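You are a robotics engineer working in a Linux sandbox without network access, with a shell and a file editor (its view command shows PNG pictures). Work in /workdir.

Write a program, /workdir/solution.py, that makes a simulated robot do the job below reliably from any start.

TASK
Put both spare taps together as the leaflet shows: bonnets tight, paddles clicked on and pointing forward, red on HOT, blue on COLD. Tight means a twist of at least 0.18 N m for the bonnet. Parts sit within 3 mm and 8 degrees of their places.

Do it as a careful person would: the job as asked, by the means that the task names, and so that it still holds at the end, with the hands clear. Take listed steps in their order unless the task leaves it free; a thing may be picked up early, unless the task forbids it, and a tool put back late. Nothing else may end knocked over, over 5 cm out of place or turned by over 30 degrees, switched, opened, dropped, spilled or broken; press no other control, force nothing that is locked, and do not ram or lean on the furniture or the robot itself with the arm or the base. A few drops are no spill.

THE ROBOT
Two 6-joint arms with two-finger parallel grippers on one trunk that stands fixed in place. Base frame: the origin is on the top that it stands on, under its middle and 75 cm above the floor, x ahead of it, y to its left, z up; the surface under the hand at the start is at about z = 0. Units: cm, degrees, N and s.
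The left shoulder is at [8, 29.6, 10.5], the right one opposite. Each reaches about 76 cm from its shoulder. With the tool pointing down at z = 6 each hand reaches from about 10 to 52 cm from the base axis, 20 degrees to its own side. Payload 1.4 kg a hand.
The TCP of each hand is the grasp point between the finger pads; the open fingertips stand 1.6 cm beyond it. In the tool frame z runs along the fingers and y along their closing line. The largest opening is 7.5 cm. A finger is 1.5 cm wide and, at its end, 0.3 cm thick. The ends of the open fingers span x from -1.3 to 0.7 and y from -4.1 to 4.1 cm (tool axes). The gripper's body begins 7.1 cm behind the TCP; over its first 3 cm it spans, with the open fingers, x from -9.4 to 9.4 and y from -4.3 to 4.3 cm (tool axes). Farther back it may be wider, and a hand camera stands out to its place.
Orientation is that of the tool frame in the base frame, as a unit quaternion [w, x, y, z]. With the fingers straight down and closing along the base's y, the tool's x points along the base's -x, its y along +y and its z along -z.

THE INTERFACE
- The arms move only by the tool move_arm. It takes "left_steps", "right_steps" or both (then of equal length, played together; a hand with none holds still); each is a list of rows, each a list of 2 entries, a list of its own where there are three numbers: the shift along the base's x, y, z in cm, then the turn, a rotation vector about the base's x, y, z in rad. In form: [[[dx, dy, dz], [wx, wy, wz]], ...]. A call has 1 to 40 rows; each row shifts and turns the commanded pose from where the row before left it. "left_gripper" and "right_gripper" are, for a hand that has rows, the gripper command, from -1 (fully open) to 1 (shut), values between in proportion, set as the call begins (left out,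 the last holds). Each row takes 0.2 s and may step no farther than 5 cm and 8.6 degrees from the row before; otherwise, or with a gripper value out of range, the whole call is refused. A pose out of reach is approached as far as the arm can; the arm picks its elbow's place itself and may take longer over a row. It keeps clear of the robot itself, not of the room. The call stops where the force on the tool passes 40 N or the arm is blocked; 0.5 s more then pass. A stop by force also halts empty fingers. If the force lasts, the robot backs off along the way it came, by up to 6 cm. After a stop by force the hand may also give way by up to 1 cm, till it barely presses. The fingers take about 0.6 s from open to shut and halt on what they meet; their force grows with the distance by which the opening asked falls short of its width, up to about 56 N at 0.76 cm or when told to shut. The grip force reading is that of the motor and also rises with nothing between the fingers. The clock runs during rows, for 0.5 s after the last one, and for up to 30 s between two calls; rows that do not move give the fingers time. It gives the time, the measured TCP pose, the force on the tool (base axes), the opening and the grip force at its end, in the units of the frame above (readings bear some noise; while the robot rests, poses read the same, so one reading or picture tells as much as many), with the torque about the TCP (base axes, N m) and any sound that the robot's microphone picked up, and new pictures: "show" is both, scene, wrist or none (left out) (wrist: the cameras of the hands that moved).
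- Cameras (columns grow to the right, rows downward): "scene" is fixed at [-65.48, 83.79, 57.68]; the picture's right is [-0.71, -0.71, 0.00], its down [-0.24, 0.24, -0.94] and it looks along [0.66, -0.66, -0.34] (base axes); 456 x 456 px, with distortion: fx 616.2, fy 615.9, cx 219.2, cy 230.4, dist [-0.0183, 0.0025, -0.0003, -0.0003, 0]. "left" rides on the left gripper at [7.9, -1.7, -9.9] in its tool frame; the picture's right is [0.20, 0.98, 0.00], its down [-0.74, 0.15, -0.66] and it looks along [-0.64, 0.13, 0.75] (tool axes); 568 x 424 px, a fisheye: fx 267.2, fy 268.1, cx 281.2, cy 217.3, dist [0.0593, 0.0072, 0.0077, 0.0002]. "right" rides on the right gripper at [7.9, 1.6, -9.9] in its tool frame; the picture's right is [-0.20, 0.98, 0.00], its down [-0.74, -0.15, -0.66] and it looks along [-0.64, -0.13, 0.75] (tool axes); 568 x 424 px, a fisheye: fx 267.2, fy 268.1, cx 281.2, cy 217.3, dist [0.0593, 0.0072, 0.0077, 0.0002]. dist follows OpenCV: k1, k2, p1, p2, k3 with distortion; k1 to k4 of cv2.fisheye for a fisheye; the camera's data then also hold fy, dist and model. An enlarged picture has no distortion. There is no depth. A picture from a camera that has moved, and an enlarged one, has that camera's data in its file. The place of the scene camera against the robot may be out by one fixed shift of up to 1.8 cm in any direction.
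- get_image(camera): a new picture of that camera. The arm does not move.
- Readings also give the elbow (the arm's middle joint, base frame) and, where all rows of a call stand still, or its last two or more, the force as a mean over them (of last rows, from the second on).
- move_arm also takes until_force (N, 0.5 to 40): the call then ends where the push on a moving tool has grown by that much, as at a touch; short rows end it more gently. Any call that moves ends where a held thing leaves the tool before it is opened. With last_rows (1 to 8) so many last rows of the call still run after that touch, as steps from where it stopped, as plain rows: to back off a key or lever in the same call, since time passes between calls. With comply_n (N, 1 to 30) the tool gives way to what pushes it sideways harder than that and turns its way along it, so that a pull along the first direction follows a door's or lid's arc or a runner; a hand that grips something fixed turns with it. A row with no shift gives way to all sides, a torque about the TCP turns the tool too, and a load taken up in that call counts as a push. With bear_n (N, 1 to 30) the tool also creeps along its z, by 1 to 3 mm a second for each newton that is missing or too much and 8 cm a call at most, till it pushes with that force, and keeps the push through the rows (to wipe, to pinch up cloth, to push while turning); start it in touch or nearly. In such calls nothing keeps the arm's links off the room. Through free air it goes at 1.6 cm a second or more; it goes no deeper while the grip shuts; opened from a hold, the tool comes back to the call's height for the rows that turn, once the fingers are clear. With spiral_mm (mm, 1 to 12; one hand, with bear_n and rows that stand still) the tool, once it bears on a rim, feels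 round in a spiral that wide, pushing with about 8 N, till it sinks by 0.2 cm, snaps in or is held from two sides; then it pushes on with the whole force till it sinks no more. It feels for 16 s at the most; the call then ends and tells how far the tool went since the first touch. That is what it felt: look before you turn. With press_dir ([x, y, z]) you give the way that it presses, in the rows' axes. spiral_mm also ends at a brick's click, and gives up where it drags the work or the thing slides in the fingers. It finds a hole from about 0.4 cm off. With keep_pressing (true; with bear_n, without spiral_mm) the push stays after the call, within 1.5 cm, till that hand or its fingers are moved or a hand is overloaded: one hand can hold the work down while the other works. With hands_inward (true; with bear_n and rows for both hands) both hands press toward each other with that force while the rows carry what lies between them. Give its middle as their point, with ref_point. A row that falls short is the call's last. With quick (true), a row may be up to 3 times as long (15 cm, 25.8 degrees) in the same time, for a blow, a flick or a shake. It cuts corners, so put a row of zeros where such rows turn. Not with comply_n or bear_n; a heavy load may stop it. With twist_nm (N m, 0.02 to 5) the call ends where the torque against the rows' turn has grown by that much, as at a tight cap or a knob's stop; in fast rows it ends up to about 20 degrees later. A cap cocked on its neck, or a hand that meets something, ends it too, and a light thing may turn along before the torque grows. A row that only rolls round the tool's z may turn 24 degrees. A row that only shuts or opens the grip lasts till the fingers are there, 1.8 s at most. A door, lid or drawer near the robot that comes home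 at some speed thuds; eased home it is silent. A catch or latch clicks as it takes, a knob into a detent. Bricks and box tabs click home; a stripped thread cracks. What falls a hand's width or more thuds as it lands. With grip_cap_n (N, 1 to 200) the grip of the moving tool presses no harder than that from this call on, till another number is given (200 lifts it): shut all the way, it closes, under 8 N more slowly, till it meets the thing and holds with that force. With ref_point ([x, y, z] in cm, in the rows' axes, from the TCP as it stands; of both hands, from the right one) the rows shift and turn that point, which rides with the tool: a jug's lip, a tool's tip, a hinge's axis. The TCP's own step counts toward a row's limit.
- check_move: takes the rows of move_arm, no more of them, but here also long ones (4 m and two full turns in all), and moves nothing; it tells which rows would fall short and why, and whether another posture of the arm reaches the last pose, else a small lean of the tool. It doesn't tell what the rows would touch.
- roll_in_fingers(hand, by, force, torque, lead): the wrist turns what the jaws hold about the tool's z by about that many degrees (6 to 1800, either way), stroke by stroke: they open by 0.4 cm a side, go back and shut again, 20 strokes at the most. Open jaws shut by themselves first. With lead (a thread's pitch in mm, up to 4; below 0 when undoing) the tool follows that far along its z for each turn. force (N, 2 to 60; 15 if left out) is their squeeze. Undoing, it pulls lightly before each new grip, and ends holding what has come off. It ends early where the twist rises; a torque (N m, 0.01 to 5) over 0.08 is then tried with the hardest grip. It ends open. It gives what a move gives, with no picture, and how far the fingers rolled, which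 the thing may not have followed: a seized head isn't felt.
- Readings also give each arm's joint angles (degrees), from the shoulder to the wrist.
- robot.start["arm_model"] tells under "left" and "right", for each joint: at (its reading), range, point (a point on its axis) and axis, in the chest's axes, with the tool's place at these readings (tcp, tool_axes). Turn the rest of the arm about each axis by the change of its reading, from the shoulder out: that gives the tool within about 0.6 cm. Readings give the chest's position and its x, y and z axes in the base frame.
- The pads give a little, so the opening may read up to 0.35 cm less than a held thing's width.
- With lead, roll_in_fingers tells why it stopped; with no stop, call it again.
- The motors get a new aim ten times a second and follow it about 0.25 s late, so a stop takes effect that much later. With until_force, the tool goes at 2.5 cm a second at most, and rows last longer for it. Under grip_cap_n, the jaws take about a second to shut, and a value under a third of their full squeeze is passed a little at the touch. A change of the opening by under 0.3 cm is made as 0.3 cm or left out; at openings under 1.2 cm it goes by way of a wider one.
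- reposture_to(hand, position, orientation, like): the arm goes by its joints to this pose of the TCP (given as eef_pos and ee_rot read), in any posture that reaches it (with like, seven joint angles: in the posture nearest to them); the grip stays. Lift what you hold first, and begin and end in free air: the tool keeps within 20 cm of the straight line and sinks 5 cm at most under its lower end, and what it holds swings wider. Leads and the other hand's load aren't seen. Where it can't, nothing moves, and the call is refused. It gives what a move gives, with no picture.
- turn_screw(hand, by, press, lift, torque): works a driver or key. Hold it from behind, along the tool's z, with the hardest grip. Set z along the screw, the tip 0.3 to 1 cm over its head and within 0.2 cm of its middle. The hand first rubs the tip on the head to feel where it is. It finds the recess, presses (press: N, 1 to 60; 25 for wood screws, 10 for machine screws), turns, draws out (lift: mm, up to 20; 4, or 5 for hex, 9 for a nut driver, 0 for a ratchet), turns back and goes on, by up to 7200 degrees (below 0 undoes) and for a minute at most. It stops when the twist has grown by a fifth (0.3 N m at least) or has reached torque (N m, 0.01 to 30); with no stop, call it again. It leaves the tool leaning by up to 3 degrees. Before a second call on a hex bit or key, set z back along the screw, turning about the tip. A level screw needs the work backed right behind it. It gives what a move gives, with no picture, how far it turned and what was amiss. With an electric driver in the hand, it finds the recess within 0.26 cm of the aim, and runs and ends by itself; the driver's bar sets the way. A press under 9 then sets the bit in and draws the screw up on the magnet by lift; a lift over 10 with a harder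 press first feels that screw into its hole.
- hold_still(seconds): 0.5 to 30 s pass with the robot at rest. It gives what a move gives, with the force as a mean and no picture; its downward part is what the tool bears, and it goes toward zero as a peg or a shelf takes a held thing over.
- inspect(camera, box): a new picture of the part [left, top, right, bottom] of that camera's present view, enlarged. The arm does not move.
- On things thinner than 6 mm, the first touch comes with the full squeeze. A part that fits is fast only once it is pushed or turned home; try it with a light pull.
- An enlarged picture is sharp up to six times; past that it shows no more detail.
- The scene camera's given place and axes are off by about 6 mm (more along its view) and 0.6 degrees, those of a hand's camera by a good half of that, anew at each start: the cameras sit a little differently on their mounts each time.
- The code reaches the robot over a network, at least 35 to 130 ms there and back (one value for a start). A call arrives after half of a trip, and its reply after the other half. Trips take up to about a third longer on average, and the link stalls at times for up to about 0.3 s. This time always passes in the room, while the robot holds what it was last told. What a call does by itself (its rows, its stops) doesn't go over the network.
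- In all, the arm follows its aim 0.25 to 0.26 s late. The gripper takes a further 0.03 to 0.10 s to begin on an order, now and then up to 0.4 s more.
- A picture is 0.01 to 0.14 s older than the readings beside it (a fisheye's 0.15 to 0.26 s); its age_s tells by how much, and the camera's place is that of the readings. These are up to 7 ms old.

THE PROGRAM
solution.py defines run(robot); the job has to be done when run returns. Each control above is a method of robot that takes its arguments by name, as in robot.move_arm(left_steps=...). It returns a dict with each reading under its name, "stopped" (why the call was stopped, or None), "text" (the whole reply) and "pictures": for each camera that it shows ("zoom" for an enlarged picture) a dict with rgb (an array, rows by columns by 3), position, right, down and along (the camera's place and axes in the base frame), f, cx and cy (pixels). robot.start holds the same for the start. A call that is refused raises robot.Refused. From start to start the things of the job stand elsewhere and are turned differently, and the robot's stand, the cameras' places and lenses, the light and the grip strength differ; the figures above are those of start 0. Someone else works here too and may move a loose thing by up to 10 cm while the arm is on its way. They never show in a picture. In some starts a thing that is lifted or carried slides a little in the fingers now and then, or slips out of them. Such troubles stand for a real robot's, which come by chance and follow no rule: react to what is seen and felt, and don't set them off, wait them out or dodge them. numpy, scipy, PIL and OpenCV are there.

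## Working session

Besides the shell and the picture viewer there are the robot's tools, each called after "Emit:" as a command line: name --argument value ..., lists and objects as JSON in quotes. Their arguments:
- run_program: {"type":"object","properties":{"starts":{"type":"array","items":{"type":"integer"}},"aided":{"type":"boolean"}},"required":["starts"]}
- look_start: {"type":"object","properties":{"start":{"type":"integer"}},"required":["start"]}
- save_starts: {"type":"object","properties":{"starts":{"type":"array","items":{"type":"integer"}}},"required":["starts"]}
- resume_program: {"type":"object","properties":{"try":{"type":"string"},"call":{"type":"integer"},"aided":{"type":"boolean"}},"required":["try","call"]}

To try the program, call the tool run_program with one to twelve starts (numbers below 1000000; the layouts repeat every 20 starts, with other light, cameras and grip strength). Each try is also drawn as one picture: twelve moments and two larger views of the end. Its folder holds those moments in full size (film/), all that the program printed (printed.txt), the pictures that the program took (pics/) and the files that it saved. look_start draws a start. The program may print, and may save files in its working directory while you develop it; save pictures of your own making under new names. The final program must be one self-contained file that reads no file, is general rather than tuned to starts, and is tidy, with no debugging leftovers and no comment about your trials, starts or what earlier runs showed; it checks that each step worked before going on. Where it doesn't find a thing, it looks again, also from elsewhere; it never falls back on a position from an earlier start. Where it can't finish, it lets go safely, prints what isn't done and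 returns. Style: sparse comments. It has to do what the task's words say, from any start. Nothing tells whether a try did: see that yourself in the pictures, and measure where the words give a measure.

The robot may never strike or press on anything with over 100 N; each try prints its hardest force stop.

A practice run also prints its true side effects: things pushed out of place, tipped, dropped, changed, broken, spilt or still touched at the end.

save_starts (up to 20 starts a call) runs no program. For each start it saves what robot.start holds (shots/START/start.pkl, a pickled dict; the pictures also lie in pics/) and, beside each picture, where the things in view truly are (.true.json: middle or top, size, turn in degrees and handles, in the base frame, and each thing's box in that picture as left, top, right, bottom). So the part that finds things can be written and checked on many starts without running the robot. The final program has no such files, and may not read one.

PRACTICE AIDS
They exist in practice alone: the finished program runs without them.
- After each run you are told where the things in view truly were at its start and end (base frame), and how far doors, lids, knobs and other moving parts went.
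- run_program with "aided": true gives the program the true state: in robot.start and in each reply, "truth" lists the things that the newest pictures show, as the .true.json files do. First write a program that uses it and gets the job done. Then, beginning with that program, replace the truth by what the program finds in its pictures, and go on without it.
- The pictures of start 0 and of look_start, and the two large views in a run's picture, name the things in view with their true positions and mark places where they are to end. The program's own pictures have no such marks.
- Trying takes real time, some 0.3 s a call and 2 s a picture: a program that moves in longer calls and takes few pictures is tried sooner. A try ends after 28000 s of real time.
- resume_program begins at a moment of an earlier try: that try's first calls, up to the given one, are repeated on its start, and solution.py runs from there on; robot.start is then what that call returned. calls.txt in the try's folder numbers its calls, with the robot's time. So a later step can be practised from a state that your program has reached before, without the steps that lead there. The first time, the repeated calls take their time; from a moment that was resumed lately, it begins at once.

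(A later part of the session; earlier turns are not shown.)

View /workdir/runs/002_start1/pics/000_scene.png

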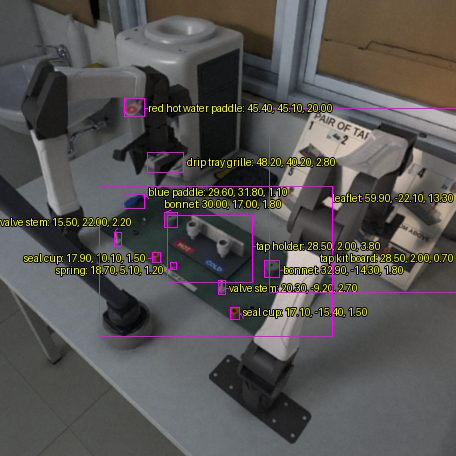

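```bash
cd /workdir; cat > survey.py <<'E'
import json,pickle
for s in range(20):
    th={}
    allt=[]
    for c in ['scene','left','right']:
        for t in json.load(open(f'shots/{s}/pics/000_{c}.true.json'))['things']:
            k=(t['name'],tuple(t['centre']))
            th[k]=t
    st=pickle.load(open(f'shots/{s}/start.pkl','rb'))
    print('== ',s,st['left_eef_pos'],st['right_eef_pos'],st['pictures']['scene']['position'],st['pictures']['scene']['f'],st['pictures']['scene']['rgb'].shape,st['pictures']['left']['f'],st['pictures']['left']['rgb'].shape, st['chest position'])
    for k,t in sorted(th.items()):
        if 'water' in k[0] or 'grille' in k[0]: continue
        print('   ',k[0],t['centre'],t.get('size'),t.get('yaw'),t.get('tilt'),t.get('foot_top_z'))
E
python3 survey.py; python3 -c "
import numpy,scipy,cv2,PIL;print(numpy.__version__,scipy.__version__,cv2.__version__,PIL.__version__)
import importlib
for m in ['torch','sklearn','matplotlib','numba','mujoco','skimage']:
    try: importlib.import_module(m);print(m)
    except Exception as e: print('no',m)
"; which gcc g++ cc
```

```text
==  0 [30.02, 24.18, 13.14] [39.76, -29.75, 13.12] [-65.48  83.79  57.68] 616.2 (456, 456, 3) 267.2 (424, 568, 3) [-0.01, 0.0, 10.49]
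    blue paddle [32.2, 28.6, 1.3] [3.4, 5.9, 1.6] 77.0 0 [0.5, 2.1]
    bonnet [30.0, -13.0, 1.8] [3.3, 3.3, 2.6] -90.0 0 [0.5, 3.1]
    bonnet [33.1, 17.1, 1.8] [3.3, 3.3, 2.6] 162.0 0 [0.5, 3.1]
    leaflet [53.0, -31.2, 13.3] [42.0, 19.3, 26.5] -90.0 0 [0.0, 26.5]
    red paddle [30.0, -22.1, 1.3] [3.4, 5.9, 1.6] -12.0 0 [0.5, 2.1]
    seal cup [18.1, -0.6, 1.5] [1.9, 1.9, 2.0] 68.0 0 [0.5, 2.5]
    seal cup [24.5, -17.3, 1.5] [1.9, 1.9, 2.0] 142.0 0 [0.5, 2.5]
    spring [17.8, 3.2, 1.2] [1.2, 1.2, 1.4] 103.0 0 [0.5, 1.9]
    spring [26.6, 31.7, 0.6] [1.2, 1.2, 1.4] -180.0 90 [-0.2, 1.4]
    tap holder [28.5, 2.0, 3.8] [20.0, 10.0, 6.6] -90.0 0 [0.5, 7.1]
    tap kit board [28.5, 2.0, 0.7] [58.0, 25.0, 1.4] -90.0 0 [0.0, 1.4]
    valve stem [16.6, -15.8, 2.7] [1.7, 1.7, 4.4] -138.0 0 [0.5, 4.9]
    valve stem [17.2, 34.0, 2.2] [1.7, 1.7, 4.4] -167.0 0 [0.0, 4.4]
==  1 [30.02, 24.23, 13.16] [39.83, -29.76, 13.09] [-26.42 -47.13  77.68] 407.0 (456, 456, 3) 267.2 (424, 568, 3) [-0.01, -0.01, 10.52]
    blue paddle [29.6, 31.8, 1.1] [3.4, 5.9, 1.6] -109.0 7 [0.0, 2.3]
    bonnet [30.0, 17.0, 1.8] [3.3, 3.3, 2.6] -90.0 0 [0.5, 3.1]
    bonnet [32.9, -14.3, 1.8] [3.3, 3.3, 2.6] 103.0 0 [0.5, 3.1]
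    leaflet [59.9, -22.1, 13.3] [42.0, 19.3, 26.5] -95.0 0 [0.0, 26.5]
    red paddle [26.2, -24.1, 1.3] [3.4, 5.9, 1.6] 62.0 0 [0.5, 2.1]
    seal cup [17.1, -15.4, 1.5] [1.9, 1.9, 2.0] 72.0 0 [0.5, 2.5]
    seal cup [17.9, 10.1, 1.5] [1.9, 1.9, 2.0] 33.0 0 [0.5, 2.5]
    spring [18.7, 5.1, 1.2] [1.2, 1.2, 1.4] 0.0 0 [0.5, 1.9]
    spring [25.2, 22.7, 1.2] [1.2, 1.2, 1.4] -24.0 0 [0.5, 1.9]
    tap holder [28.5, 2.0, 3.8] [20.0, 10.0, 6.6] -90.0 0 [0.5, 7.1]
    tap kit board [28.5, 2.0, 0.7] [58.0, 25.0, 1.4] -90.0 0 [0.0, 1.4]
    valve stem [15.5, 22.0, 2.2] [1.7, 1.7, 4.4] -56.0 0 [0.0, 4.4]
    valve stem [20.3, -9.2, 2.7] [1.7, 1.7, 4.4] 86.0 0 [0.5, 4.9]
==  2 [29.34, 37.6, 13.13] [39.81, -29.75, 13.13] [ -4.05  -0.98 111.58] 425.0 (456, 456, 3) 267.2 (424, 568, 3) [0.0, -0.01, 10.5]
    blue paddle [33.7, 21.0, 1.1] [3.4, 5.9, 1.6] 179.0 7 [0.0, 2.3]
    bonnet [29.4, 9.5, 1.8] [3.3, 3.3, 2.6] -63.0 0 [0.5, 3.1]
    bonnet [30.9, -26.4, 1.8] [3.3, 3.3, 2.6] 119.0 0 [0.5, 3.1]
    drip tray [48.2, 30.2, 1.9] [22.7, 7.4, 2.3] -92.0 0 [0.7, 3.0]
    leaflet [57.7, -34.6, 13.3] [42.0, 19.3, 26.5] -89.0 0 [0.0, 26.5]
    red paddle [19.3, -9.5, 1.3] [3.4, 5.9, 1.6] -146.0 0 [0.5, 2.1]
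    seal cup [19.8, 2.9, 1.5] [1.9, 1.9, 2.0] -84.0 0 [0.5, 2.5]
    seal cup [33.1, -33.8, 1.5] [1.9, 1.9, 2.0] 33.0 0 [0.5, 2.5]
    spring [19.1, 18.8, 1.2] [1.2, 1.2, 1.4] -95.0 0 [0.5, 1.9]
    tap holder [28.5, -8.0, 3.8] [20.0, 10.0, 6.6] -90.0 0 [0.5, 7.1]
    tap kit board [28.5, -8.0, 0.7] [58.0, 25.0, 1.4] -90.0 0 [0.0, 1.4]
    valve stem [16.9, 24.3, 2.2] [1.7, 1.7, 4.4] 155.0 0 [0.0, 4.4]
    valve stem [26.6, -33.7, 2.7] [1.7, 1.7, 4.4] 8.0 0 [0.5, 4.9]
==  3 [29.34, 37.58, 13.56] [39.93, -29.74, 13.1] [-16.88  -6.99 145.13] 564.1 (456, 456, 3) 267.2 (424, 568, 3) [0.02, 0.01, 10.52]
    blue paddle [22.1, 27.0, 0.8] [3.4, 5.9, 1.6] 103.0 0 [0.0, 1.6]
    bonnet [31.7, 9.0, 1.8] [3.3, 3.3, 2.6] -49.0 0 [0.5, 3.1]
    bonnet [32.4, -22.5, 1.8] [3.3, 3.3, 2.6] 144.0 0 [0.5, 3.1]
    drip tray [48.2, 30.2, 1.9] [22.7, 7.4, 2.3] -92.0 0 [0.7, 3.0]
    leaflet [55.6, -36.2, 13.3] [42.0, 19.3, 26.5] -90.0 0 [0.0, 26.5]
    red paddle [28.5, -33.4, 1.3] [3.4, 5.9, 1.6] 25.0 0 [0.5, 2.1]
    seal cup [16.6, 3.3, 1.5] [1.9, 1.9, 2.0] 173.0 0 [0.5, 2.5]
    seal cup [17.9, -6.8, 1.5] [1.9, 1.9, 2.0] 36.0 0 [0.5, 2.5]
    spring [23.8, 13.1, 1.2] [1.2, 1.2, 1.4] -54.0 0 [0.5, 1.9]
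    spring [31.0, -27.5, 1.2] [1.2, 1.2, 1.4] -21.0 0 [0.5, 1.9]
    tap holder [28.5, -8.0, 3.8] [20.0, 10.0, 6.6] -90.0 0 [0.5, 7.1]
    valve stem [22.1, -21.4, 2.7] [1.7, 1.7, 4.4] 104.0 0 [0.5, 4.9]
    valve stem [39.7, 24.4, 2.2] [1.7, 1.7, 4.4] -44.0 0 [0.0, 4.4]
==  4 [29.34, 37.63, 12.91] [39.95, -29.73, 13.06] [-0.12 84.06 40.36] 562.8 (456, 456, 3) 267.2 (424, 568, 3) [0.01, 0.01, 10.49]
    blue paddle [29.7, 21.7, 1.2] [3.4, 5.9, 1.6] -113.0 7 [0.0, 2.3]
    bonnet [30.0, -23.0, 1.8] [3.3, 3.3, 2.6] -90.0 0 [0.5, 3.1]
    bonnet [30.9, 9.9, 1.8] [3.3, 3.3, 2.6] -85.0 0 [0.5, 3.1]
    drip tray [48.2, 30.2, 1.9] [22.7, 7.4, 2.3] -92.0 0 [0.7, 3.0]
    leaflet [55.6, -30.6, 13.3] [42.0, 19.3, 26.5] -99.0 0 [0.0, 26.5]
    red paddle [32.0, -32.1, 1.3] [3.4, 5.9, 1.6] -175.0 0 [0.5, 2.1]
    seal cup [18.0, 3.0, 1.5] [1.9, 1.9, 2.0] 77.0 0 [0.5, 2.5]
    seal cup [25.9, -23.4, 1.5] [1.9, 1.9, 2.0] 179.0 0 [0.5, 2.5]
    spring [16.9, 14.2, 1.2] [1.2, 1.2, 1.4] -64.0 0 [0.5, 1.9]
    spring [22.0, -29.0, 1.2] [1.2, 1.2, 1.4] -23.0 0 [0.5, 1.9]
    tap holder [28.5, -8.0, 3.8] [20.0, 10.0, 6.6] -90.0 0 [0.5, 7.1]
    tap kit board [28.5, -8.0, 0.7] [58.0, 25.0, 1.4] -90.0 0 [0.0, 1.4]
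    valve stem [18.3, 25.9, 2.2] [1.7, 1.7, 4.4] 88.0 0 [0.0, 4.4]
==  5 [29.91, 24.23, 14.14] [39.7, -29.74, 13.11] [-25.02 -48.28  71.65] 414.3 (456, 456, 3) 267.2 (424, 568, 3) [0.01, -0.01, 10.5]
    blue paddle [20.2, 38.3, 0.8] [3.4, 5.9, 1.6] 153.0 0 [0.0, 1.6]
    bonnet [29.7, 20.4, 1.8] [3.3, 3.3, 2.6] -132.0 0 [0.5, 3.1]
    bonnet [30.0, -13.0, 1.8] [3.3, 3.3, 2.6] -90.0 0 [0.5, 3.1]
    leaflet [55.6, -21.7, 13.3] [42.0, 19.3, 26.5] -97.0 0 [0.0, 26.5]
    red paddle [18.9, -12.7, 1.3] [3.4, 5.9, 1.6] 26.0 0 [0.5, 2.1]
    seal cup [20.7, 16.8, 1.5] [1.9, 1.9, 2.0] 23.0 0 [0.5, 2.5]
    seal cup [24.9, 17.4, 1.5] [1.9, 1.9, 2.0] -169.0 0 [0.5, 2.5]
    spring [16.5, -18.6, 1.2] [1.2, 1.2, 1.4] 38.0 0 [0.5, 1.9]
    spring [35.0, 26.4, 1.2] [1.2, 1.2, 1.4] 145.0 0 [0.5, 1.9]
    tap holder [28.5, 2.0, 3.8] [20.0, 10.0, 6.6] -90.0 0 [0.5, 7.1]
    tap kit board [28.5, 2.0, 0.7] [58.0, 25.0, 1.4] -90.0 0 [0.0, 1.4]
    valve stem [22.7, 27.2, 2.7] [1.7, 1.7, 4.4] 103.0 0 [0.5, 4.9]
    valve stem [27.5, -17.2, 2.7] [1.7, 1.7, 4.4] 46.0 0 [0.5, 4.9]
==  6 [29.36, 37.57, 13.14] [39.8, -29.78, 13.12] [-13.57  -6.23 144.44] 594.2 (456, 456, 3) 267.2 (424, 568, 3) [-0.0, 0.02, 10.52]
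    blue paddle [26.0, 28.9, 0.8] [3.4, 5.9, 1.6] 0.0 0 [0.0, 1.6]
    bonnet [30.2, 9.2, 1.8] [3.3, 3.3, 2.6] 28.0 0 [0.5, 3.1]
    bonnet [33.0, -26.1, 1.8] [3.3, 3.3, 2.6] -118.0 0 [0.5, 3.1]
    drip tray [48.2, 30.2, 1.9] [22.7, 7.4, 2.3] -92.0 0 [0.7, 3.0]
    leaflet [61.0, -30.2, 13.3] [42.0, 19.3, 26.5] -91.0 0 [0.0, 26.5]
    red paddle [19.7, -30.5, 1.3] [3.4, 5.9, 1.6] -90.0 0 [0.5, 2.1]
    seal cup [18.0, -8.7, 1.5] [1.9, 1.9, 2.0] -136.0 0 [0.5, 2.5]
    seal cup [19.8, 9.3, 1.5] [1.9, 1.9, 2.0] 76.0 0 [0.5, 2.5]
    spring [16.5, 16.2, 1.2] [1.2, 1.2, 1.4] 38.0 0 [0.5, 1.9]
    spring [24.3, -24.5, 1.2] [1.2, 1.2, 1.4] 42.0 0 [0.5, 1.9]
    tap holder [28.5, -8.0, 3.8] [20.0, 10.0, 6.6] -90.0 0 [0.5, 7.1]
    valve stem [18.1, -21.7, 2.7] [1.7, 1.7, 4.4] -40.0 0 [0.5, 4.9]
    valve stem [21.7, 26.1, 2.2] [1.7, 1.7, 4.4] 73.0 0 [0.0, 4.4]
==  7 [29.99, 24.15, 13.16] [39.81, -29.76, 13.09] [ -7.88   7.17 104.39] 464.8 (456, 456, 3) 267.2 (424, 568, 3) [-0.0, -0.01, 10.51]
    blue paddle [27.1, 25.0, 1.3] [3.4, 5.9, 1.6] 176.0 0 [0.5, 2.1]
    bonnet [28.7, 16.9, 1.8] [3.3, 3.3, 2.6] -113.0 0 [0.5, 3.1]
    bonnet [30.0, -13.0, 1.8] [3.3, 3.3, 2.6] -90.0 0 [0.5, 3.1]
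    leaflet [57.3, -18.9, 13.3] [42.0, 19.3, 26.5] -91.0 0 [0.0, 26.5]
    red paddle [30.9, -18.6, 1.3] [3.4, 5.9, 1.6] 107.0 0 [0.5, 2.1]
    seal cup [16.6, 7.6, 1.5] [1.9, 1.9, 2.0] -140.0 0 [0.5, 2.5]
    seal cup [22.9, -13.9, 1.5] [1.9, 1.9, 2.0] -124.0 0 [0.5, 2.5]
    spring [16.6, 2.5, 1.2] [1.2, 1.2, 1.4] -59.0 0 [0.5, 1.9]
    spring [16.9, 36.9, 0.7] [1.2, 1.2, 1.4] 124.0 0 [0.0, 1.4]
    tap holder [28.5, 2.0, 3.8] [20.0, 10.0, 6.6] -90.0 0 [0.5, 7.1]
    tap kit board [28.5, 2.0, 0.7] [58.0, 25.0, 1.4] -90.0 0 [0.0, 1.4]
    valve stem [19.4, -23.2, 2.7] [1.7, 1.7, 4.4] -22.0 0 [0.5, 4.9]
    valve stem [33.3, 35.6, 2.2] [1.7, 1.7, 4.4] 48.0 0 [0.0, 4.4]
==  8 [29.31, 37.56, 13.65] [39.69, -29.73, 13.19] [-68.19  75.    63.92] 609.0 (456, 456, 3) 267.2 (424, 568, 3) [-0.01, 0.01, 10.49]
    blue paddle [30.3, 20.3, 1.0] [3.4, 5.9, 1.6] -22.0 5 [0.0, 2.0]
    bonnet [31.9, -24.7, 1.8] [3.3, 3.3, 2.6] -178.0 0 [0.5, 3.1]
    bonnet [32.5, 9.6, 1.8] [3.3, 3.3, 2.6] -35.0 0 [0.5, 3.1]
    drip tray [48.2, 30.2, 1.9] [22.7, 7.4, 2.3] -92.0 0 [0.7, 3.0]
    leaflet [55.5, -35.2, 13.3] [42.0, 19.3, 26.5] -88.0 0 [0.0, 26.5]
    red paddle [19.2, -14.6, 1.3] [3.4, 5.9, 1.6] -169.0 0 [0.5, 2.1]
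    seal cup [22.8, -25.1, 1.5] [1.9, 1.9, 2.0] -54.0 0 [0.5, 2.5]
    seal cup [27.7, -21.7, 1.5] [1.9, 1.9, 2.0] -60.0 0 [0.5, 2.5]
    spring [19.5, -30.4, 1.2] [1.2, 1.2, 1.4] 94.0 0 [0.5, 1.9]
    spring [24.0, 20.5, 1.2] [1.2, 1.2, 1.4] 38.0 0 [0.5, 1.9]
    tap holder [28.5, -8.0, 3.8] [20.0, 10.0, 6.6] -90.0 0 [0.5, 7.1]
    valve stem [22.1, 16.3, 2.7] [1.7, 1.7, 4.4] 92.0 0 [0.5, 4.9]
    valve stem [25.5, -29.7, 2.7] [1.7, 1.7, 4.4] 167.0 0 [0.5, 4.9]
==  9 [29.46, 37.66, 13.12] [39.94, -29.76, 13.08] [-14.    -1.33 141.41] 605.1 (456, 456, 3) 267.2 (424, 568, 3) [-0.0, -0.01, 10.48]
    blue paddle [15.0, 15.7, 1.0] [3.4, 5.9, 1.6] -179.0 7 [-0.1, 2.1]
    bonnet [30.0, -23.0, 1.8] [3.3, 3.3, 2.6] -90.0 0 [0.5, 3.1]
    bonnet [33.5, 9.7, 1.8] [3.3, 3.3, 2.6] 32.0 0 [0.5, 3.1]
    drip tray [48.2, 30.2, 1.9] [22.7, 7.4, 2.3] -92.0 0 [0.7, 3.0]
    leaflet [59.5, -30.1, 13.3] [42.0, 19.3, 26.5] -92.0 0 [0.0, 26.5]
    red paddle [31.6, -31.9, 1.3] [3.4, 5.9, 1.6] 70.0 0 [0.5, 2.1]
    seal cup [21.1, -14.0, 1.5] [1.9, 1.9, 2.0] -89.0 0 [0.5, 2.5]
    seal cup [25.7, -23.5, 1.5] [1.9, 1.9, 2.0] -82.0 0 [0.5, 2.5]
    spring [24.0, 14.5, 1.2] [1.2, 1.2, 1.4] 123.0 0 [0.5, 1.9]
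    tap holder [28.5, -8.0, 3.8] [20.0, 10.0, 6.6] -90.0 0 [0.5, 7.1]
    tap kit board [28.5, -8.0, 0.7] [58.0, 25.0, 1.4] -90.0 0 [0.0, 1.4]
    valve stem [22.0, -24.8, 2.7] [1.7, 1.7, 4.4] -105.0 0 [0.5, 4.9]
    valve stem [34.2, 20.1, 2.7] [1.7, 1.7, 4.4] -77.0 0 [0.5, 4.9]
==  10 [30.16, 24.15, 13.23] [39.78, -29.75, 13.15] [ -8.51   9.11 102.66] 572.9 (456, 456, 3) 267.2 (424, 568, 3) [-0.0, 0.0, 10.5]
    blue paddle [28.4, 33.6, 1.0] [3.4, 5.9, 1.6] -147.0 5 [0.0, 2.1]
    bonnet [28.9, 15.9, 1.8] [3.3, 3.3, 2.6] 73.0 0 [0.5, 3.1]
    bonnet [30.0, -13.0, 1.8] [3.3, 3.3, 2.6] -90.0 0 [0.5, 3.1]
    leaflet [53.5, -20.9, 13.3] [42.0, 19.3, 26.5] -92.0 0 [0.0, 26.5]
    red paddle [30.0, -23.9, 1.3] [3.4, 5.9, 1.6] -18.0 0 [0.5, 2.1]
    seal cup [19.5, 10.2, 1.5] [1.9, 1.9, 2.0] 79.0 0 [0.5, 2.5]
    seal cup [21.0, 1.2, 1.5] [1.9, 1.9, 2.0] -91.0 0 [0.5, 2.5]
    spring [17.4, -13.1, 1.2] [1.2, 1.2, 1.4] -152.0 0 [0.5, 1.9]
    spring [34.8, 27.7, 1.2] [1.2, 1.2, 1.4] -115.0 0 [0.5, 1.9]
    tap holder [28.5, 2.0, 3.8] [20.0, 10.0, 6.6] -90.0 0 [0.5, 7.1]
    tap kit board [28.5, 2.0, 0.7] [58.0, 25.0, 1.4] -90.0 0 [0.0, 1.4]
    valve stem [21.8, -20.7, 2.7] [1.7, 1.7, 4.4] 14.0 0 [0.5, 4.9]
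    valve stem [24.6, 25.1, 2.7] [1.7, 1.7, 4.4] -115.0 0 [0.5, 4.9]
==  11 [30.08, 24.16, 13.14] [39.7, -29.74, 13.14] [-30.62  60.65  54.04] 471.7 (456, 456, 3) 267.2 (424, 568, 3) [0.01, 0.01, 10.51]
    blue paddle [26.2, 25.8, 1.3] [3.4, 5.9, 1.6] -81.0 0 [0.5, 2.1]
    bonnet [30.0, -13.0, 1.8] [3.3, 3.3, 2.6] -90.0 0 [0.5, 3.1]
    bonnet [34.0, 18.3, 1.8] [3.3, 3.3, 2.6] 162.0 0 [0.5, 3.1]
    leaflet [57.6, -21.8, 13.3] [42.0, 19.3, 26.5] -78.0 0 [0.0, 26.5]
    red paddle [18.9, -22.8, 1.3] [3.4, 5.9, 1.6] 3.0 0 [0.5, 2.1]
    seal cup [17.6, -15.4, 1.5] [1.9, 1.9, 2.0] -33.0 0 [0.5, 2.5]
    seal cup [24.3, -23.3, 1.5] [1.9, 1.9, 2.0] 38.0 0 [0.5, 2.5]
    spring [19.8, -9.3, 1.2] [1.2, 1.2, 1.4] -85.0 0 [0.5, 1.9]
    spring [32.3, 26.3, 1.2] [1.2, 1.2, 1.4] -89.0 0 [0.5, 1.9]
    tap holder [28.5, 2.0, 3.8] [20.0, 10.0, 6.6] -90.0 0 [0.5, 7.1]
    tap kit board [28.5, 2.0, 0.7] [58.0, 25.0, 1.4] -90.0 0 [0.0, 1.4]
    valve stem [17.1, 29.9, 2.7] [1.7, 1.7, 4.4] -101.0 0 [0.5, 4.9]
    valve stem [31.1, -23.1, 2.7] [1.7, 1.7, 4.4] 13.0 0 [0.5, 4.9]
==  12 [29.39, 37.63, 13.13] [39.89, -29.73, 13.1] [-51.81  95.39  56.24] 616.2 (456, 456, 3) 267.2 (424, 568, 3) [0.01, 0.0, 10.49]
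    blue paddle [25.6, 11.5, 1.3] [3.4, 5.9, 1.6] -172.0 0 [0.5, 2.1]
    bonnet [29.0, 2.7, 1.8] [3.3, 3.3, 2.6] -73.0 0 [0.5, 3.1]
    bonnet [31.8, -28.0, 1.8] [3.3, 3.3, 2.6] 1.0 0 [0.5, 3.1]
    leaflet [55.7, -44.5, 13.3] [42.0, 19.3, 26.5] -94.0 0 [0.0, 26.5]
    red paddle [29.4, -37.6, 1.3] [3.4, 5.9, 1.6] 28.0 0 [0.5, 2.1]
    seal cup [18.4, 4.2, 1.5] [1.9, 1.9, 2.0] -118.0 0 [0.5, 2.5]
    seal cup [19.5, -38.4, 1.5] [1.9, 1.9, 2.0] -20.0 0 [0.5, 2.5]
    spring [25.7, -30.6, 1.2] [1.2, 1.2, 1.4] -128.0 0 [0.5, 1.9]
    spring [38.8, 20.3, 0.7] [1.2, 1.2, 1.4] 19.0 0 [0.0, 1.4]
    tap holder [28.5, -13.0, 3.8] [20.0, 10.0, 6.6] -90.0 0 [0.5, 7.1]
    tap kit board [28.5, -13.0, 0.7] [58.0, 25.0, 1.4] -90.0 0 [0.0, 1.4]
    valve stem [23.7, -34.0, 2.7] [1.7, 1.7, 4.4] -59.0 0 [0.5, 4.9]
    valve stem [24.9, 21.1, 2.2] [1.7, 1.7, 4.4] 129.0 0 [0.0, 4.4]
==  13 [29.37, 37.63, 12.76] [39.92, -29.72, 13.06] [  2.12  -8.3  112.84] 398.3 (456, 456, 3) 267.2 (424, 568, 3) [0.01, 0.01, 10.48]
    blue paddle [30.2, 19.3, 1.2] [3.4, 5.9, 1.6] -172.0 5 [0.1, 2.3]
    bonnet [30.0, -23.0, 1.8] [3.3, 3.3, 2.6] -90.0 0 [0.5, 3.1]
    bonnet [33.0, 7.2, 1.8] [3.3, 3.3, 2.6] 104.0 0 [0.5, 3.1]
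    drip tray [48.2, 30.2, 1.9] [22.7, 7.4, 2.3] -92.0 0 [0.7, 3.0]
    leaflet [59.1, -33.6, 13.3] [42.0, 19.3, 26.5] -90.0 0 [0.0, 26.5]
    red paddle [27.6, -30.0, 1.3] [3.4, 5.9, 1.6] 21.0 0 [0.5, 2.1]
    seal cup [19.0, -3.7, 1.5] [1.9, 1.9, 2.0] 78.0 0 [0.5, 2.5]
    seal cup [25.5, 5.9, 1.5] [1.9, 1.9, 2.0] -72.0 0 [0.5, 2.5]
    spring [26.8, 13.6, 1.2] [1.2, 1.2, 1.4] 76.0 0 [0.5, 1.9]
    tap holder [28.5, -8.0, 3.8] [20.0, 10.0, 6.6] -90.0 0 [0.5, 7.1]
    tap kit board [28.5, -8.0, 0.7] [58.0, 25.0, 1.4] -90.0 0 [0.0, 1.4]
    valve stem [17.1, 12.9, 2.7] [1.7, 1.7, 4.4] 21.0 0 [0.5, 4.9]
    valve stem [22.6, -29.1, 2.7] [1.7, 1.7, 4.4] -26.0 0 [0.5, 4.9]
==  14 [30.69, 29.76, 13.17] [39.85, -29.77, 13.12] [-17.56 -27.86 144.25] 516.8 (456, 456, 3) 267.2 (424, 568, 3) [-0.01, 0.0, 10.52]
    blue paddle [17.5, 9.4, 0.8] [3.4, 5.9, 1.6] 93.0 0 [0.0, 1.6]
    bonnet [30.0, -8.0, 1.8] [3.3, 3.3, 2.6] -90.0 0 [0.5, 3.1]
    bonnet [34.2, -40.6, 1.8] [3.3, 3.3, 2.6] 81.0 0 [0.5, 3.1]
    drip tray [48.2, 15.2, 1.9] [22.7, 7.4, 2.3] -92.0 0 [0.7, 3.0]
    grey and yellow cloth [57.3, -12.7, 1.1] None None None None
    leaflet [56.1, -52.7, 13.3] [42.0, 19.3, 26.5] -101.0 0 [0.0, 26.5]
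    red paddle [31.5, -46.5, 1.3] [3.4, 5.9, 1.6] -90.0 0 [0.5, 2.1]
    seal cup [19.7, -17.2, 1.5] [1.9, 1.9, 2.0] -107.0 0 [0.5, 2.5]
    spring [27.1, 2.8, 1.2] [1.2, 1.2, 1.4] -124.0 0 [0.5, 1.9]
    tap holder [28.5, -23.0, 3.8] [20.0, 10.0, 6.6] -90.0 0 [0.5, 7.1]
    tap kit board [28.5, -23.0, 0.7] [58.0, 25.0, 1.4] -90.0 0 [0.0, 1.4]
    valve stem [24.5, -42.0, 2.7] [1.7, 1.7, 4.4] 57.0 0 [0.5, 4.9]
    valve stem [25.8, 14.9, 2.2] [1.7, 1.7, 4.4] -102.0 0 [0.0, 4.4]
==  15 [30.62, 29.73, 14.57] [15.8, -53.9, 13.12] [-14.63   4.65 143.83] 610.8 (456, 456, 3) 267.2 (424, 568, 3) [0.0, 0.0, 10.5]
    blue paddle [22.3, 13.0, 0.8] [3.4, 5.9, 1.6] 168.0 0 [0.0, 1.6]
    bonnet [28.1, -8.7, 1.8] [3.3, 3.3, 2.6] -78.0 0 [0.5, 3.1]
    bonnet [29.7, -40.5, 1.8] [3.3, 3.3, 2.6] 47.0 0 [0.5, 3.1]
    drip tray [48.2, 15.2, 1.9] [22.7, 7.4, 2.3] -92.0 0 [0.7, 3.0]
    red paddle [31.5, -46.5, 1.3] [3.4, 5.9, 1.6] -90.0 0 [0.5, 2.1]
    seal cup [19.1, -20.9, 1.5] [1.9, 1.9, 2.0] 3.0 0 [0.5, 2.5]
    seal cup [25.9, -47.4, 1.5] [1.9, 1.9, 2.0] -23.0 0 [0.5, 2.5]
    spring [24.9, -41.3, 1.2] [1.2, 1.2, 1.4] 77.0 0 [0.5, 1.9]
    spring [30.2, 13.7, 0.7] [1.2, 1.2, 1.4] 81.0 0 [0.0, 1.4]
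    tap holder [28.5, -23.0, 3.8] [20.0, 10.0, 6.6] -90.0 0 [0.5, 7.1]
    valve stem [20.4, -33.3, 2.7] [1.7, 1.7, 4.4] 14.0 0 [0.5, 4.9]
    valve stem [24.6, 1.2, 2.7] [1.7, 1.7, 4.4] 130.0 0 [0.5, 4.9]
==  16 [29.98, 24.18, 13.15] [39.81, -29.78, 13.1] [-8.76  0.81 60.31] 249.6 (456, 456, 3) 267.2 (424, 568, 3) [-0.02, -0.01, 10.51]
    blue paddle [20.6, 33.4, 1.1] [3.4, 5.9, 1.6] -154.0 6 [0.0, 2.1]
    bonnet [28.5, 15.6, 1.8] [3.3, 3.3, 2.6] 41.0 0 [0.5, 3.1]
    bonnet [31.4, -12.3, 1.8] [3.3, 3.3, 2.6] -57.0 0 [0.5, 3.1]
    leaflet [57.4, -21.4, 13.3] [42.0, 19.3, 26.5] -82.0 0 [0.0, 26.5]
    red paddle [27.1, -19.3, 1.3] [3.4, 5.9, 1.6] -17.0 0 [0.5, 2.1]
    seal cup [16.8, 2.3, 1.5] [1.9, 1.9, 2.0] 32.0 0 [0.5, 2.5]
    seal cup [18.6, -6.6, 1.5] [1.9, 1.9, 2.0] -126.0 0 [0.5, 2.5]
    spring [17.5, -14.7, 1.2] [1.2, 1.2, 1.4] -128.0 0 [0.5, 1.9]
    spring [34.5, 29.1, 1.2] [1.2, 1.2, 1.4] -84.0 0 [0.5, 1.9]
    tap holder [28.5, 2.0, 3.8] [20.0, 10.0, 6.6] -90.0 0 [0.5, 7.1]
    tap kit board [28.5, 2.0, 0.7] [58.0, 25.0, 1.4] -90.0 0 [0.0, 1.4]
    valve stem [18.8, -23.2, 2.7] [1.7, 1.7, 4.4] -164.0 0 [0.5, 4.9]
    valve stem [26.8, 28.2, 2.7] [1.7, 1.7, 4.4] 63.0 0 [0.5, 4.9]
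==  17 [29.35, 37.61, 13.14] [39.89, -29.77, 13.09] [ -9.16  12.54 108.63] 568.6 (456, 456, 3) 267.2 (424, 568, 3) [-0.01, -0.01, 10.5]
    blue paddle [25.5, 18.6, 1.3] [3.4, 5.9, 1.6] 12.0 0 [0.5, 2.1]
    bonnet [30.0, 7.0, 1.8] [3.3, 3.3, 2.6] -90.0 0 [0.5, 3.1]
    bonnet [30.1, -21.9, 1.8] [3.3, 3.3, 2.6] -111.0 0 [0.5, 3.1]
    drip tray [48.2, 30.2, 1.9] [22.7, 7.4, 2.3] -92.0 0 [0.7, 3.0]
    leaflet [56.0, -40.0, 13.3] [42.0, 19.3, 26.5] -92.0 0 [0.0, 26.5]
    red paddle [26.8, -31.0, 1.3] [3.4, 5.9, 1.6] -58.0 0 [0.5, 2.1]
    seal cup [16.7, 3.5, 1.5] [1.9, 1.9, 2.0] -22.0 0 [0.5, 2.5]
    seal cup [21.0, -0.8, 1.5] [1.9, 1.9, 2.0] 170.0 0 [0.5, 2.5]
    spring [23.5, -22.3, 1.2] [1.2, 1.2, 1.4] 83.0 0 [0.5, 1.9]
    spring [32.3, 17.8, 1.2] [1.2, 1.2, 1.4] -116.0 0 [0.5, 1.9]
    tap holder [28.5, -8.0, 3.8] [20.0, 10.0, 6.6] -90.0 0 [0.5, 7.1]
    tap kit board [28.5, -8.0, 0.7] [58.0, 25.0, 1.4] -90.0 0 [0.0, 1.4]
    valve stem [17.7, 21.5, 2.2] [1.7, 1.7, 4.4] -122.0 0 [0.0, 4.4]
    valve stem [21.0, -17.5, 2.7] [1.7, 1.7, 4.4] -18.0 0 [0.5, 4.9]
==  18 [38.97, 21.87, 13.31] [39.72, -29.72, 13.16] [  5.39  13.49 107.38] 435.5 (456, 456, 3) 267.2 (424, 568, 3) [0.01, 0.0, 10.51]
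    blue paddle [32.6, 42.5, 1.1] [3.4, 5.9, 1.6] 159.0 7 [0.0, 2.2]
    bonnet [28.8, 26.0, 1.8] [3.3, 3.3, 2.6] -73.0 0 [0.5, 3.1]
    bonnet [29.1, -5.5, 1.8] [3.3, 3.3, 2.6] 18.0 0 [0.5, 3.1]
    dispenser plug [37.0, -52.5, 18.0] [3.6, 4.0, 4.3] 180.0 90 [16.0, 20.0]
    grey and yellow cloth [57.3, 22.3, 1.1] None None None None
    leaflet [60.6, -7.9, 13.3] [42.0, 19.3, 26.5] -89.0 0 [0.0, 26.5]
    red paddle [31.5, -11.5, 1.3] [3.4, 5.9, 1.6] -90.0 0 [0.5, 2.1]
    seal cup [17.0, 21.7, 1.5] [1.9, 1.9, 2.0] -35.0 0 [0.5, 2.5]
    seal cup [20.1, 18.0, 1.5] [1.9, 1.9, 2.0] -170.0 0 [0.5, 2.5]
    spring [16.0, 44.9, 0.7] [1.2, 1.2, 1.4] -72.0 0 [0.0, 1.4]
    tap holder [28.5, 12.0, 3.8] [20.0, 10.0, 6.6] -90.0 0 [0.5, 7.1]
    tap kit board [28.5, 12.0, 0.7] [58.0, 25.0, 1.4] -90.0 0 [0.0, 1.4]
    valve stem [20.5, -11.8, 2.7] [1.7, 1.7, 4.4] -10.0 0 [0.5, 4.9]
    valve stem [25.1, 32.6, 2.7] [1.7, 1.7, 4.4] -149.0 0 [0.5, 4.9]
==  19 [29.32, 37.54, 13.76] [39.88, -29.79, 13.08] [-35.18  45.64  76.51] 549.9 (456, 456, 3) 267.2 (424, 568, 3) [0.03, 0.01, 10.5]
    blue paddle [15.4, 24.6, 0.8] [3.4, 5.9, 1.6] 160.0 0 [0.0, 1.6]
    bonnet [32.4, 10.5, 1.8] [3.3, 3.3, 2.6] -90.0 0 [0.5, 3.1]
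    bonnet [33.1, -21.8, 1.8] [3.3, 3.3, 2.6] -134.0 0 [0.5, 3.1]
    drip tray [48.2, 30.2, 1.9] [22.7, 7.4, 2.3] -92.0 0 [0.7, 3.0]
    leaflet [55.1, -29.1, 13.3] [42.0, 19.3, 26.5] -82.0 0 [0.0, 26.5]
    red paddle [29.5, -32.8, 1.3] [3.4, 5.9, 1.6] 168.0 0 [0.5, 2.1]
    seal cup [16.6, -2.3, 1.5] [1.9, 1.9, 2.0] -66.0 0 [0.5, 2.5]
    seal cup [20.6, -6.7, 1.5] [1.9, 1.9, 2.0] -96.0 0 [0.5, 2.5]
    spring [17.4, -33.2, 1.2] [1.2, 1.2, 1.4] -7.0 0 [0.5, 1.9]
    spring [18.4, 14.9, 1.2] [1.2, 1.2, 1.4] 125.0 0 [0.5, 1.9]
    tap holder [28.5, -8.0, 3.8] [20.0, 10.0, 6.6] -90.0 0 [0.5, 7.1]
    valve stem [20.9, -2.8, 2.7] [1.7, 1.7, 4.4] 150.0 0 [0.5, 4.9]
    valve stem [32.5, 14.9, 2.7] [1.7, 1.7, 4.4] 77.0 0 [0.5, 4.9]
2.3.5 1.16.1 4.12.0 12.3.0
no torch
no sklearn
no matplotlib
no numba
mujoco
no skimagewhich: no gcc in (/usr/local/sbin:/usr/local/bin:/usr/sbin:/usr/bin:/sbin:/bin)
which: no g++ in (/usr/local/sbin:/usr/local/bin:/usr/sbin:/usr/bin:/sbin:/bin)
which: no cc in (/usr/local/sbin:/usr/local/bin:/usr/sbin:/usr/bin:/sbin:/bin)
```

```bash
cd /workdir; mkdir -p v; cat > mont.py <<'E'
import pickle,numpy as np,cv2
for c,n in [('scene',4),('left',3)]:
  for part in range(2):
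    ims=[pickle.load(open(f'shots/{s}/start.pkl','rb'))['pictures'][c]['rgb'] for s in range(part*12,min(20,part*12+12))]
    while len(ims)%n: ims.append(ims[0]*0)
    m=np.vstack([np.hstack(ims[i:i+n]) for i in range(0,len(ims),n)])
    cv2.imwrite(f'v/m_{c}{part}.png',m[...,::-1])
E
python3 mont.py
```

```text
(no output)
```

View /workdir/v/m_scene0.png

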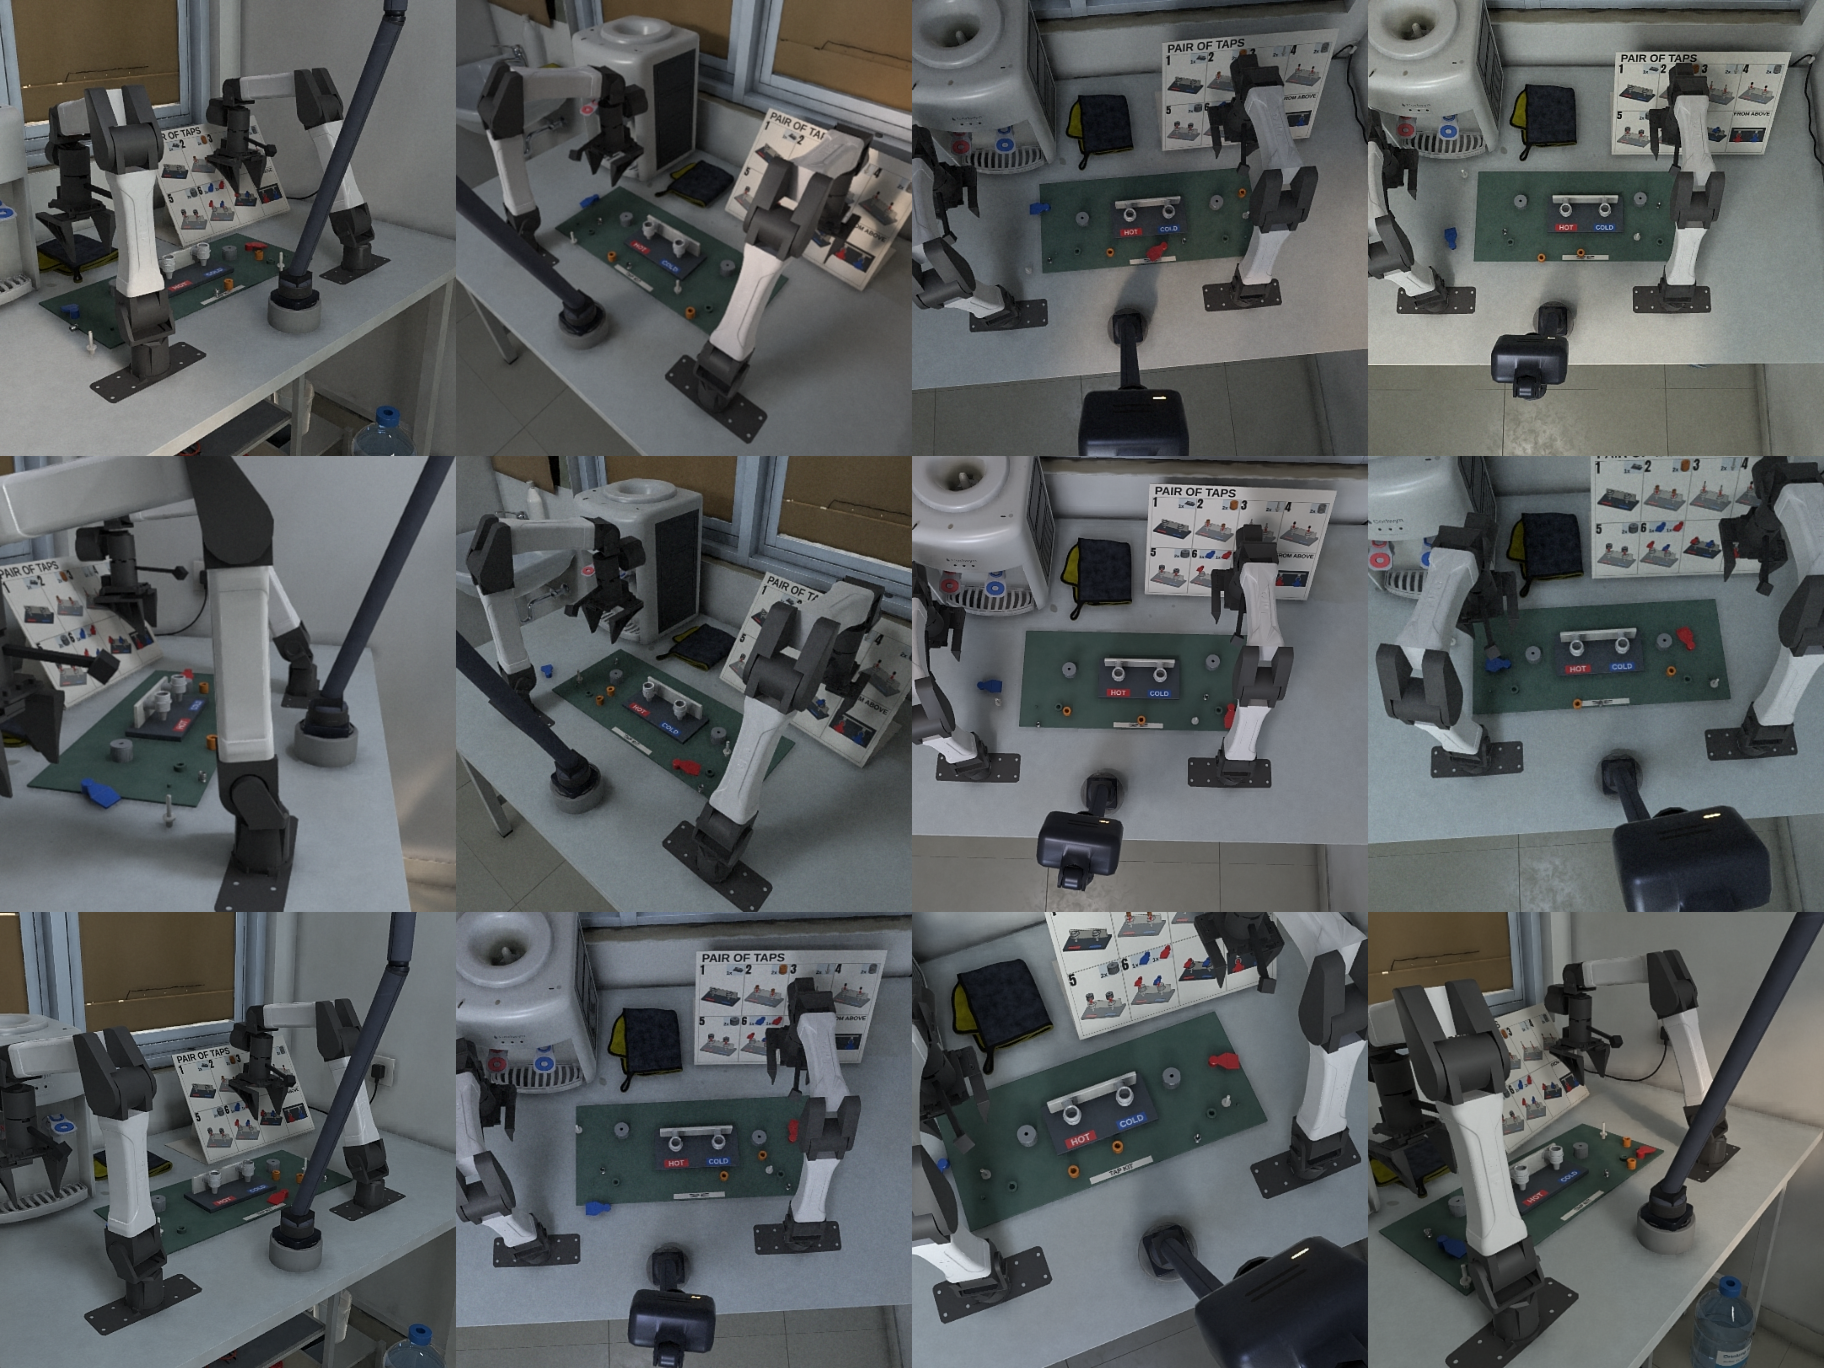

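View /workdir/v/m_scene1.png

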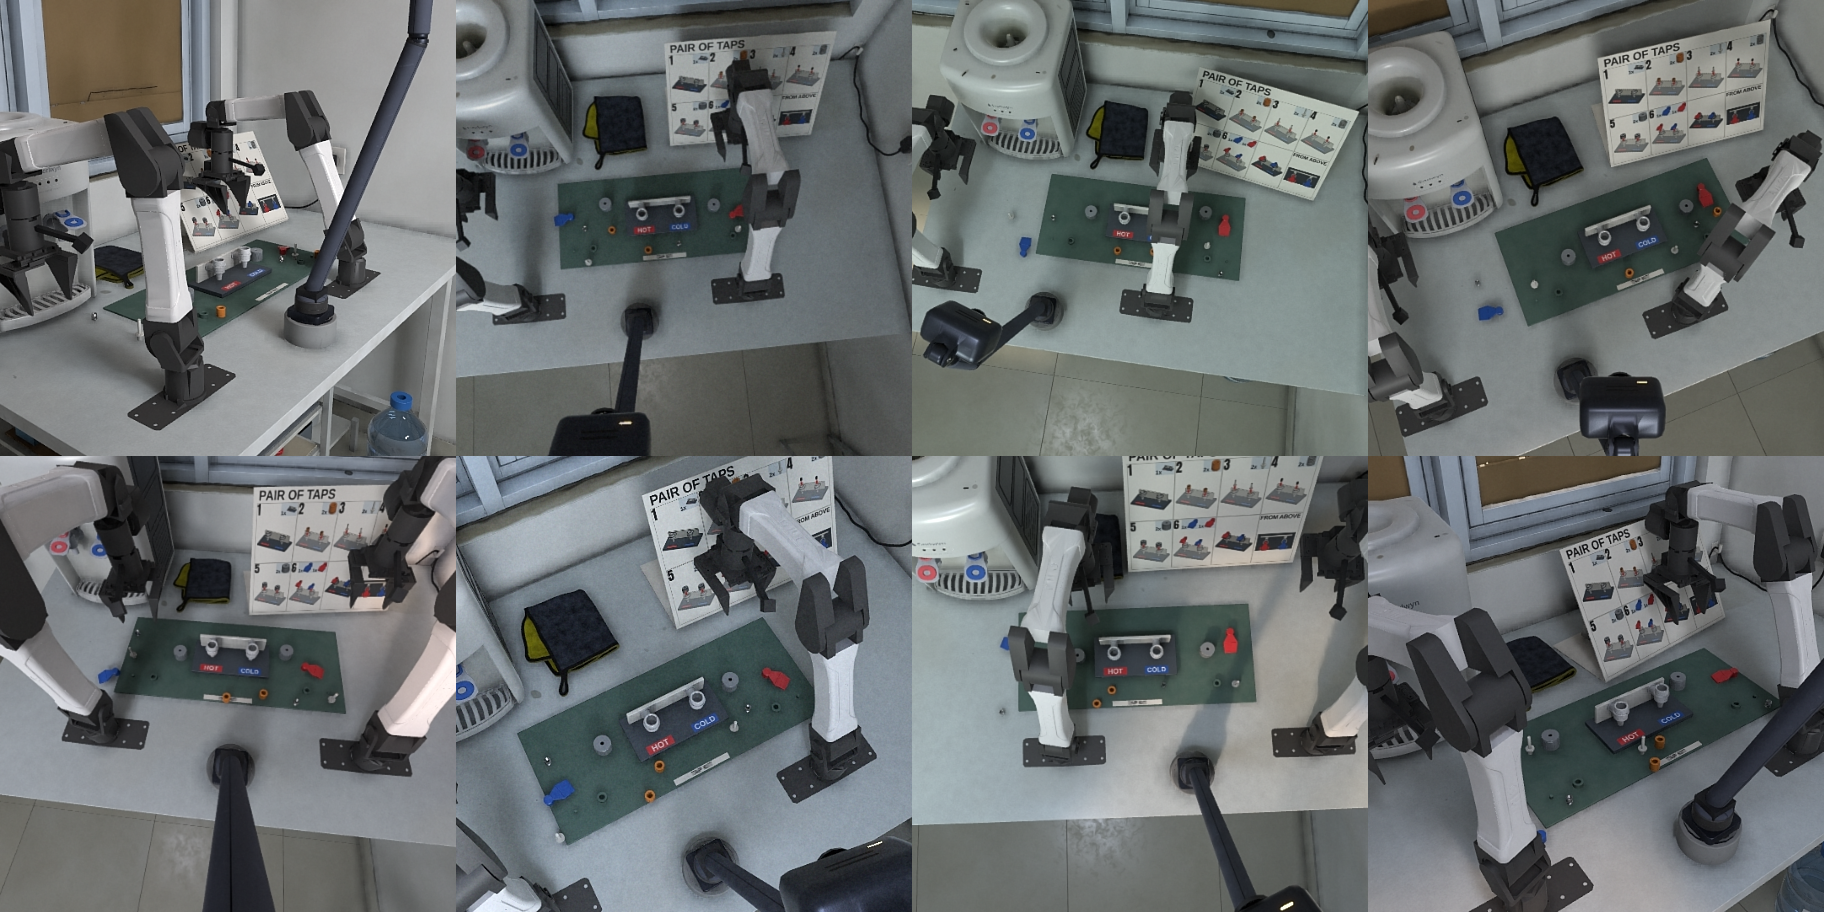

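```bash
cd /workdir; cat > solution.py <<'E'
import numpy as np, cv2, pickle
def run(robot):
    print(robot.start.get('truth'))
    r=robot.inspect(camera='scene',box=[225,0,405,150]); print(r['text']); 
    z=r['pictures']['zoom']; print({k:(v if k!='rgb' else v.shape) for k,v in z.items()})
    for i,b in enumerate([[228,30,318,105],[300,15,390,90],[235,75,325,150],[305,60,395,135]]):
        r=robot.inspect(camera='scene',box=b)
    r=robot.inspect(camera='scene',box=[200,190,300,290])
E
```

```text
(no output)
```

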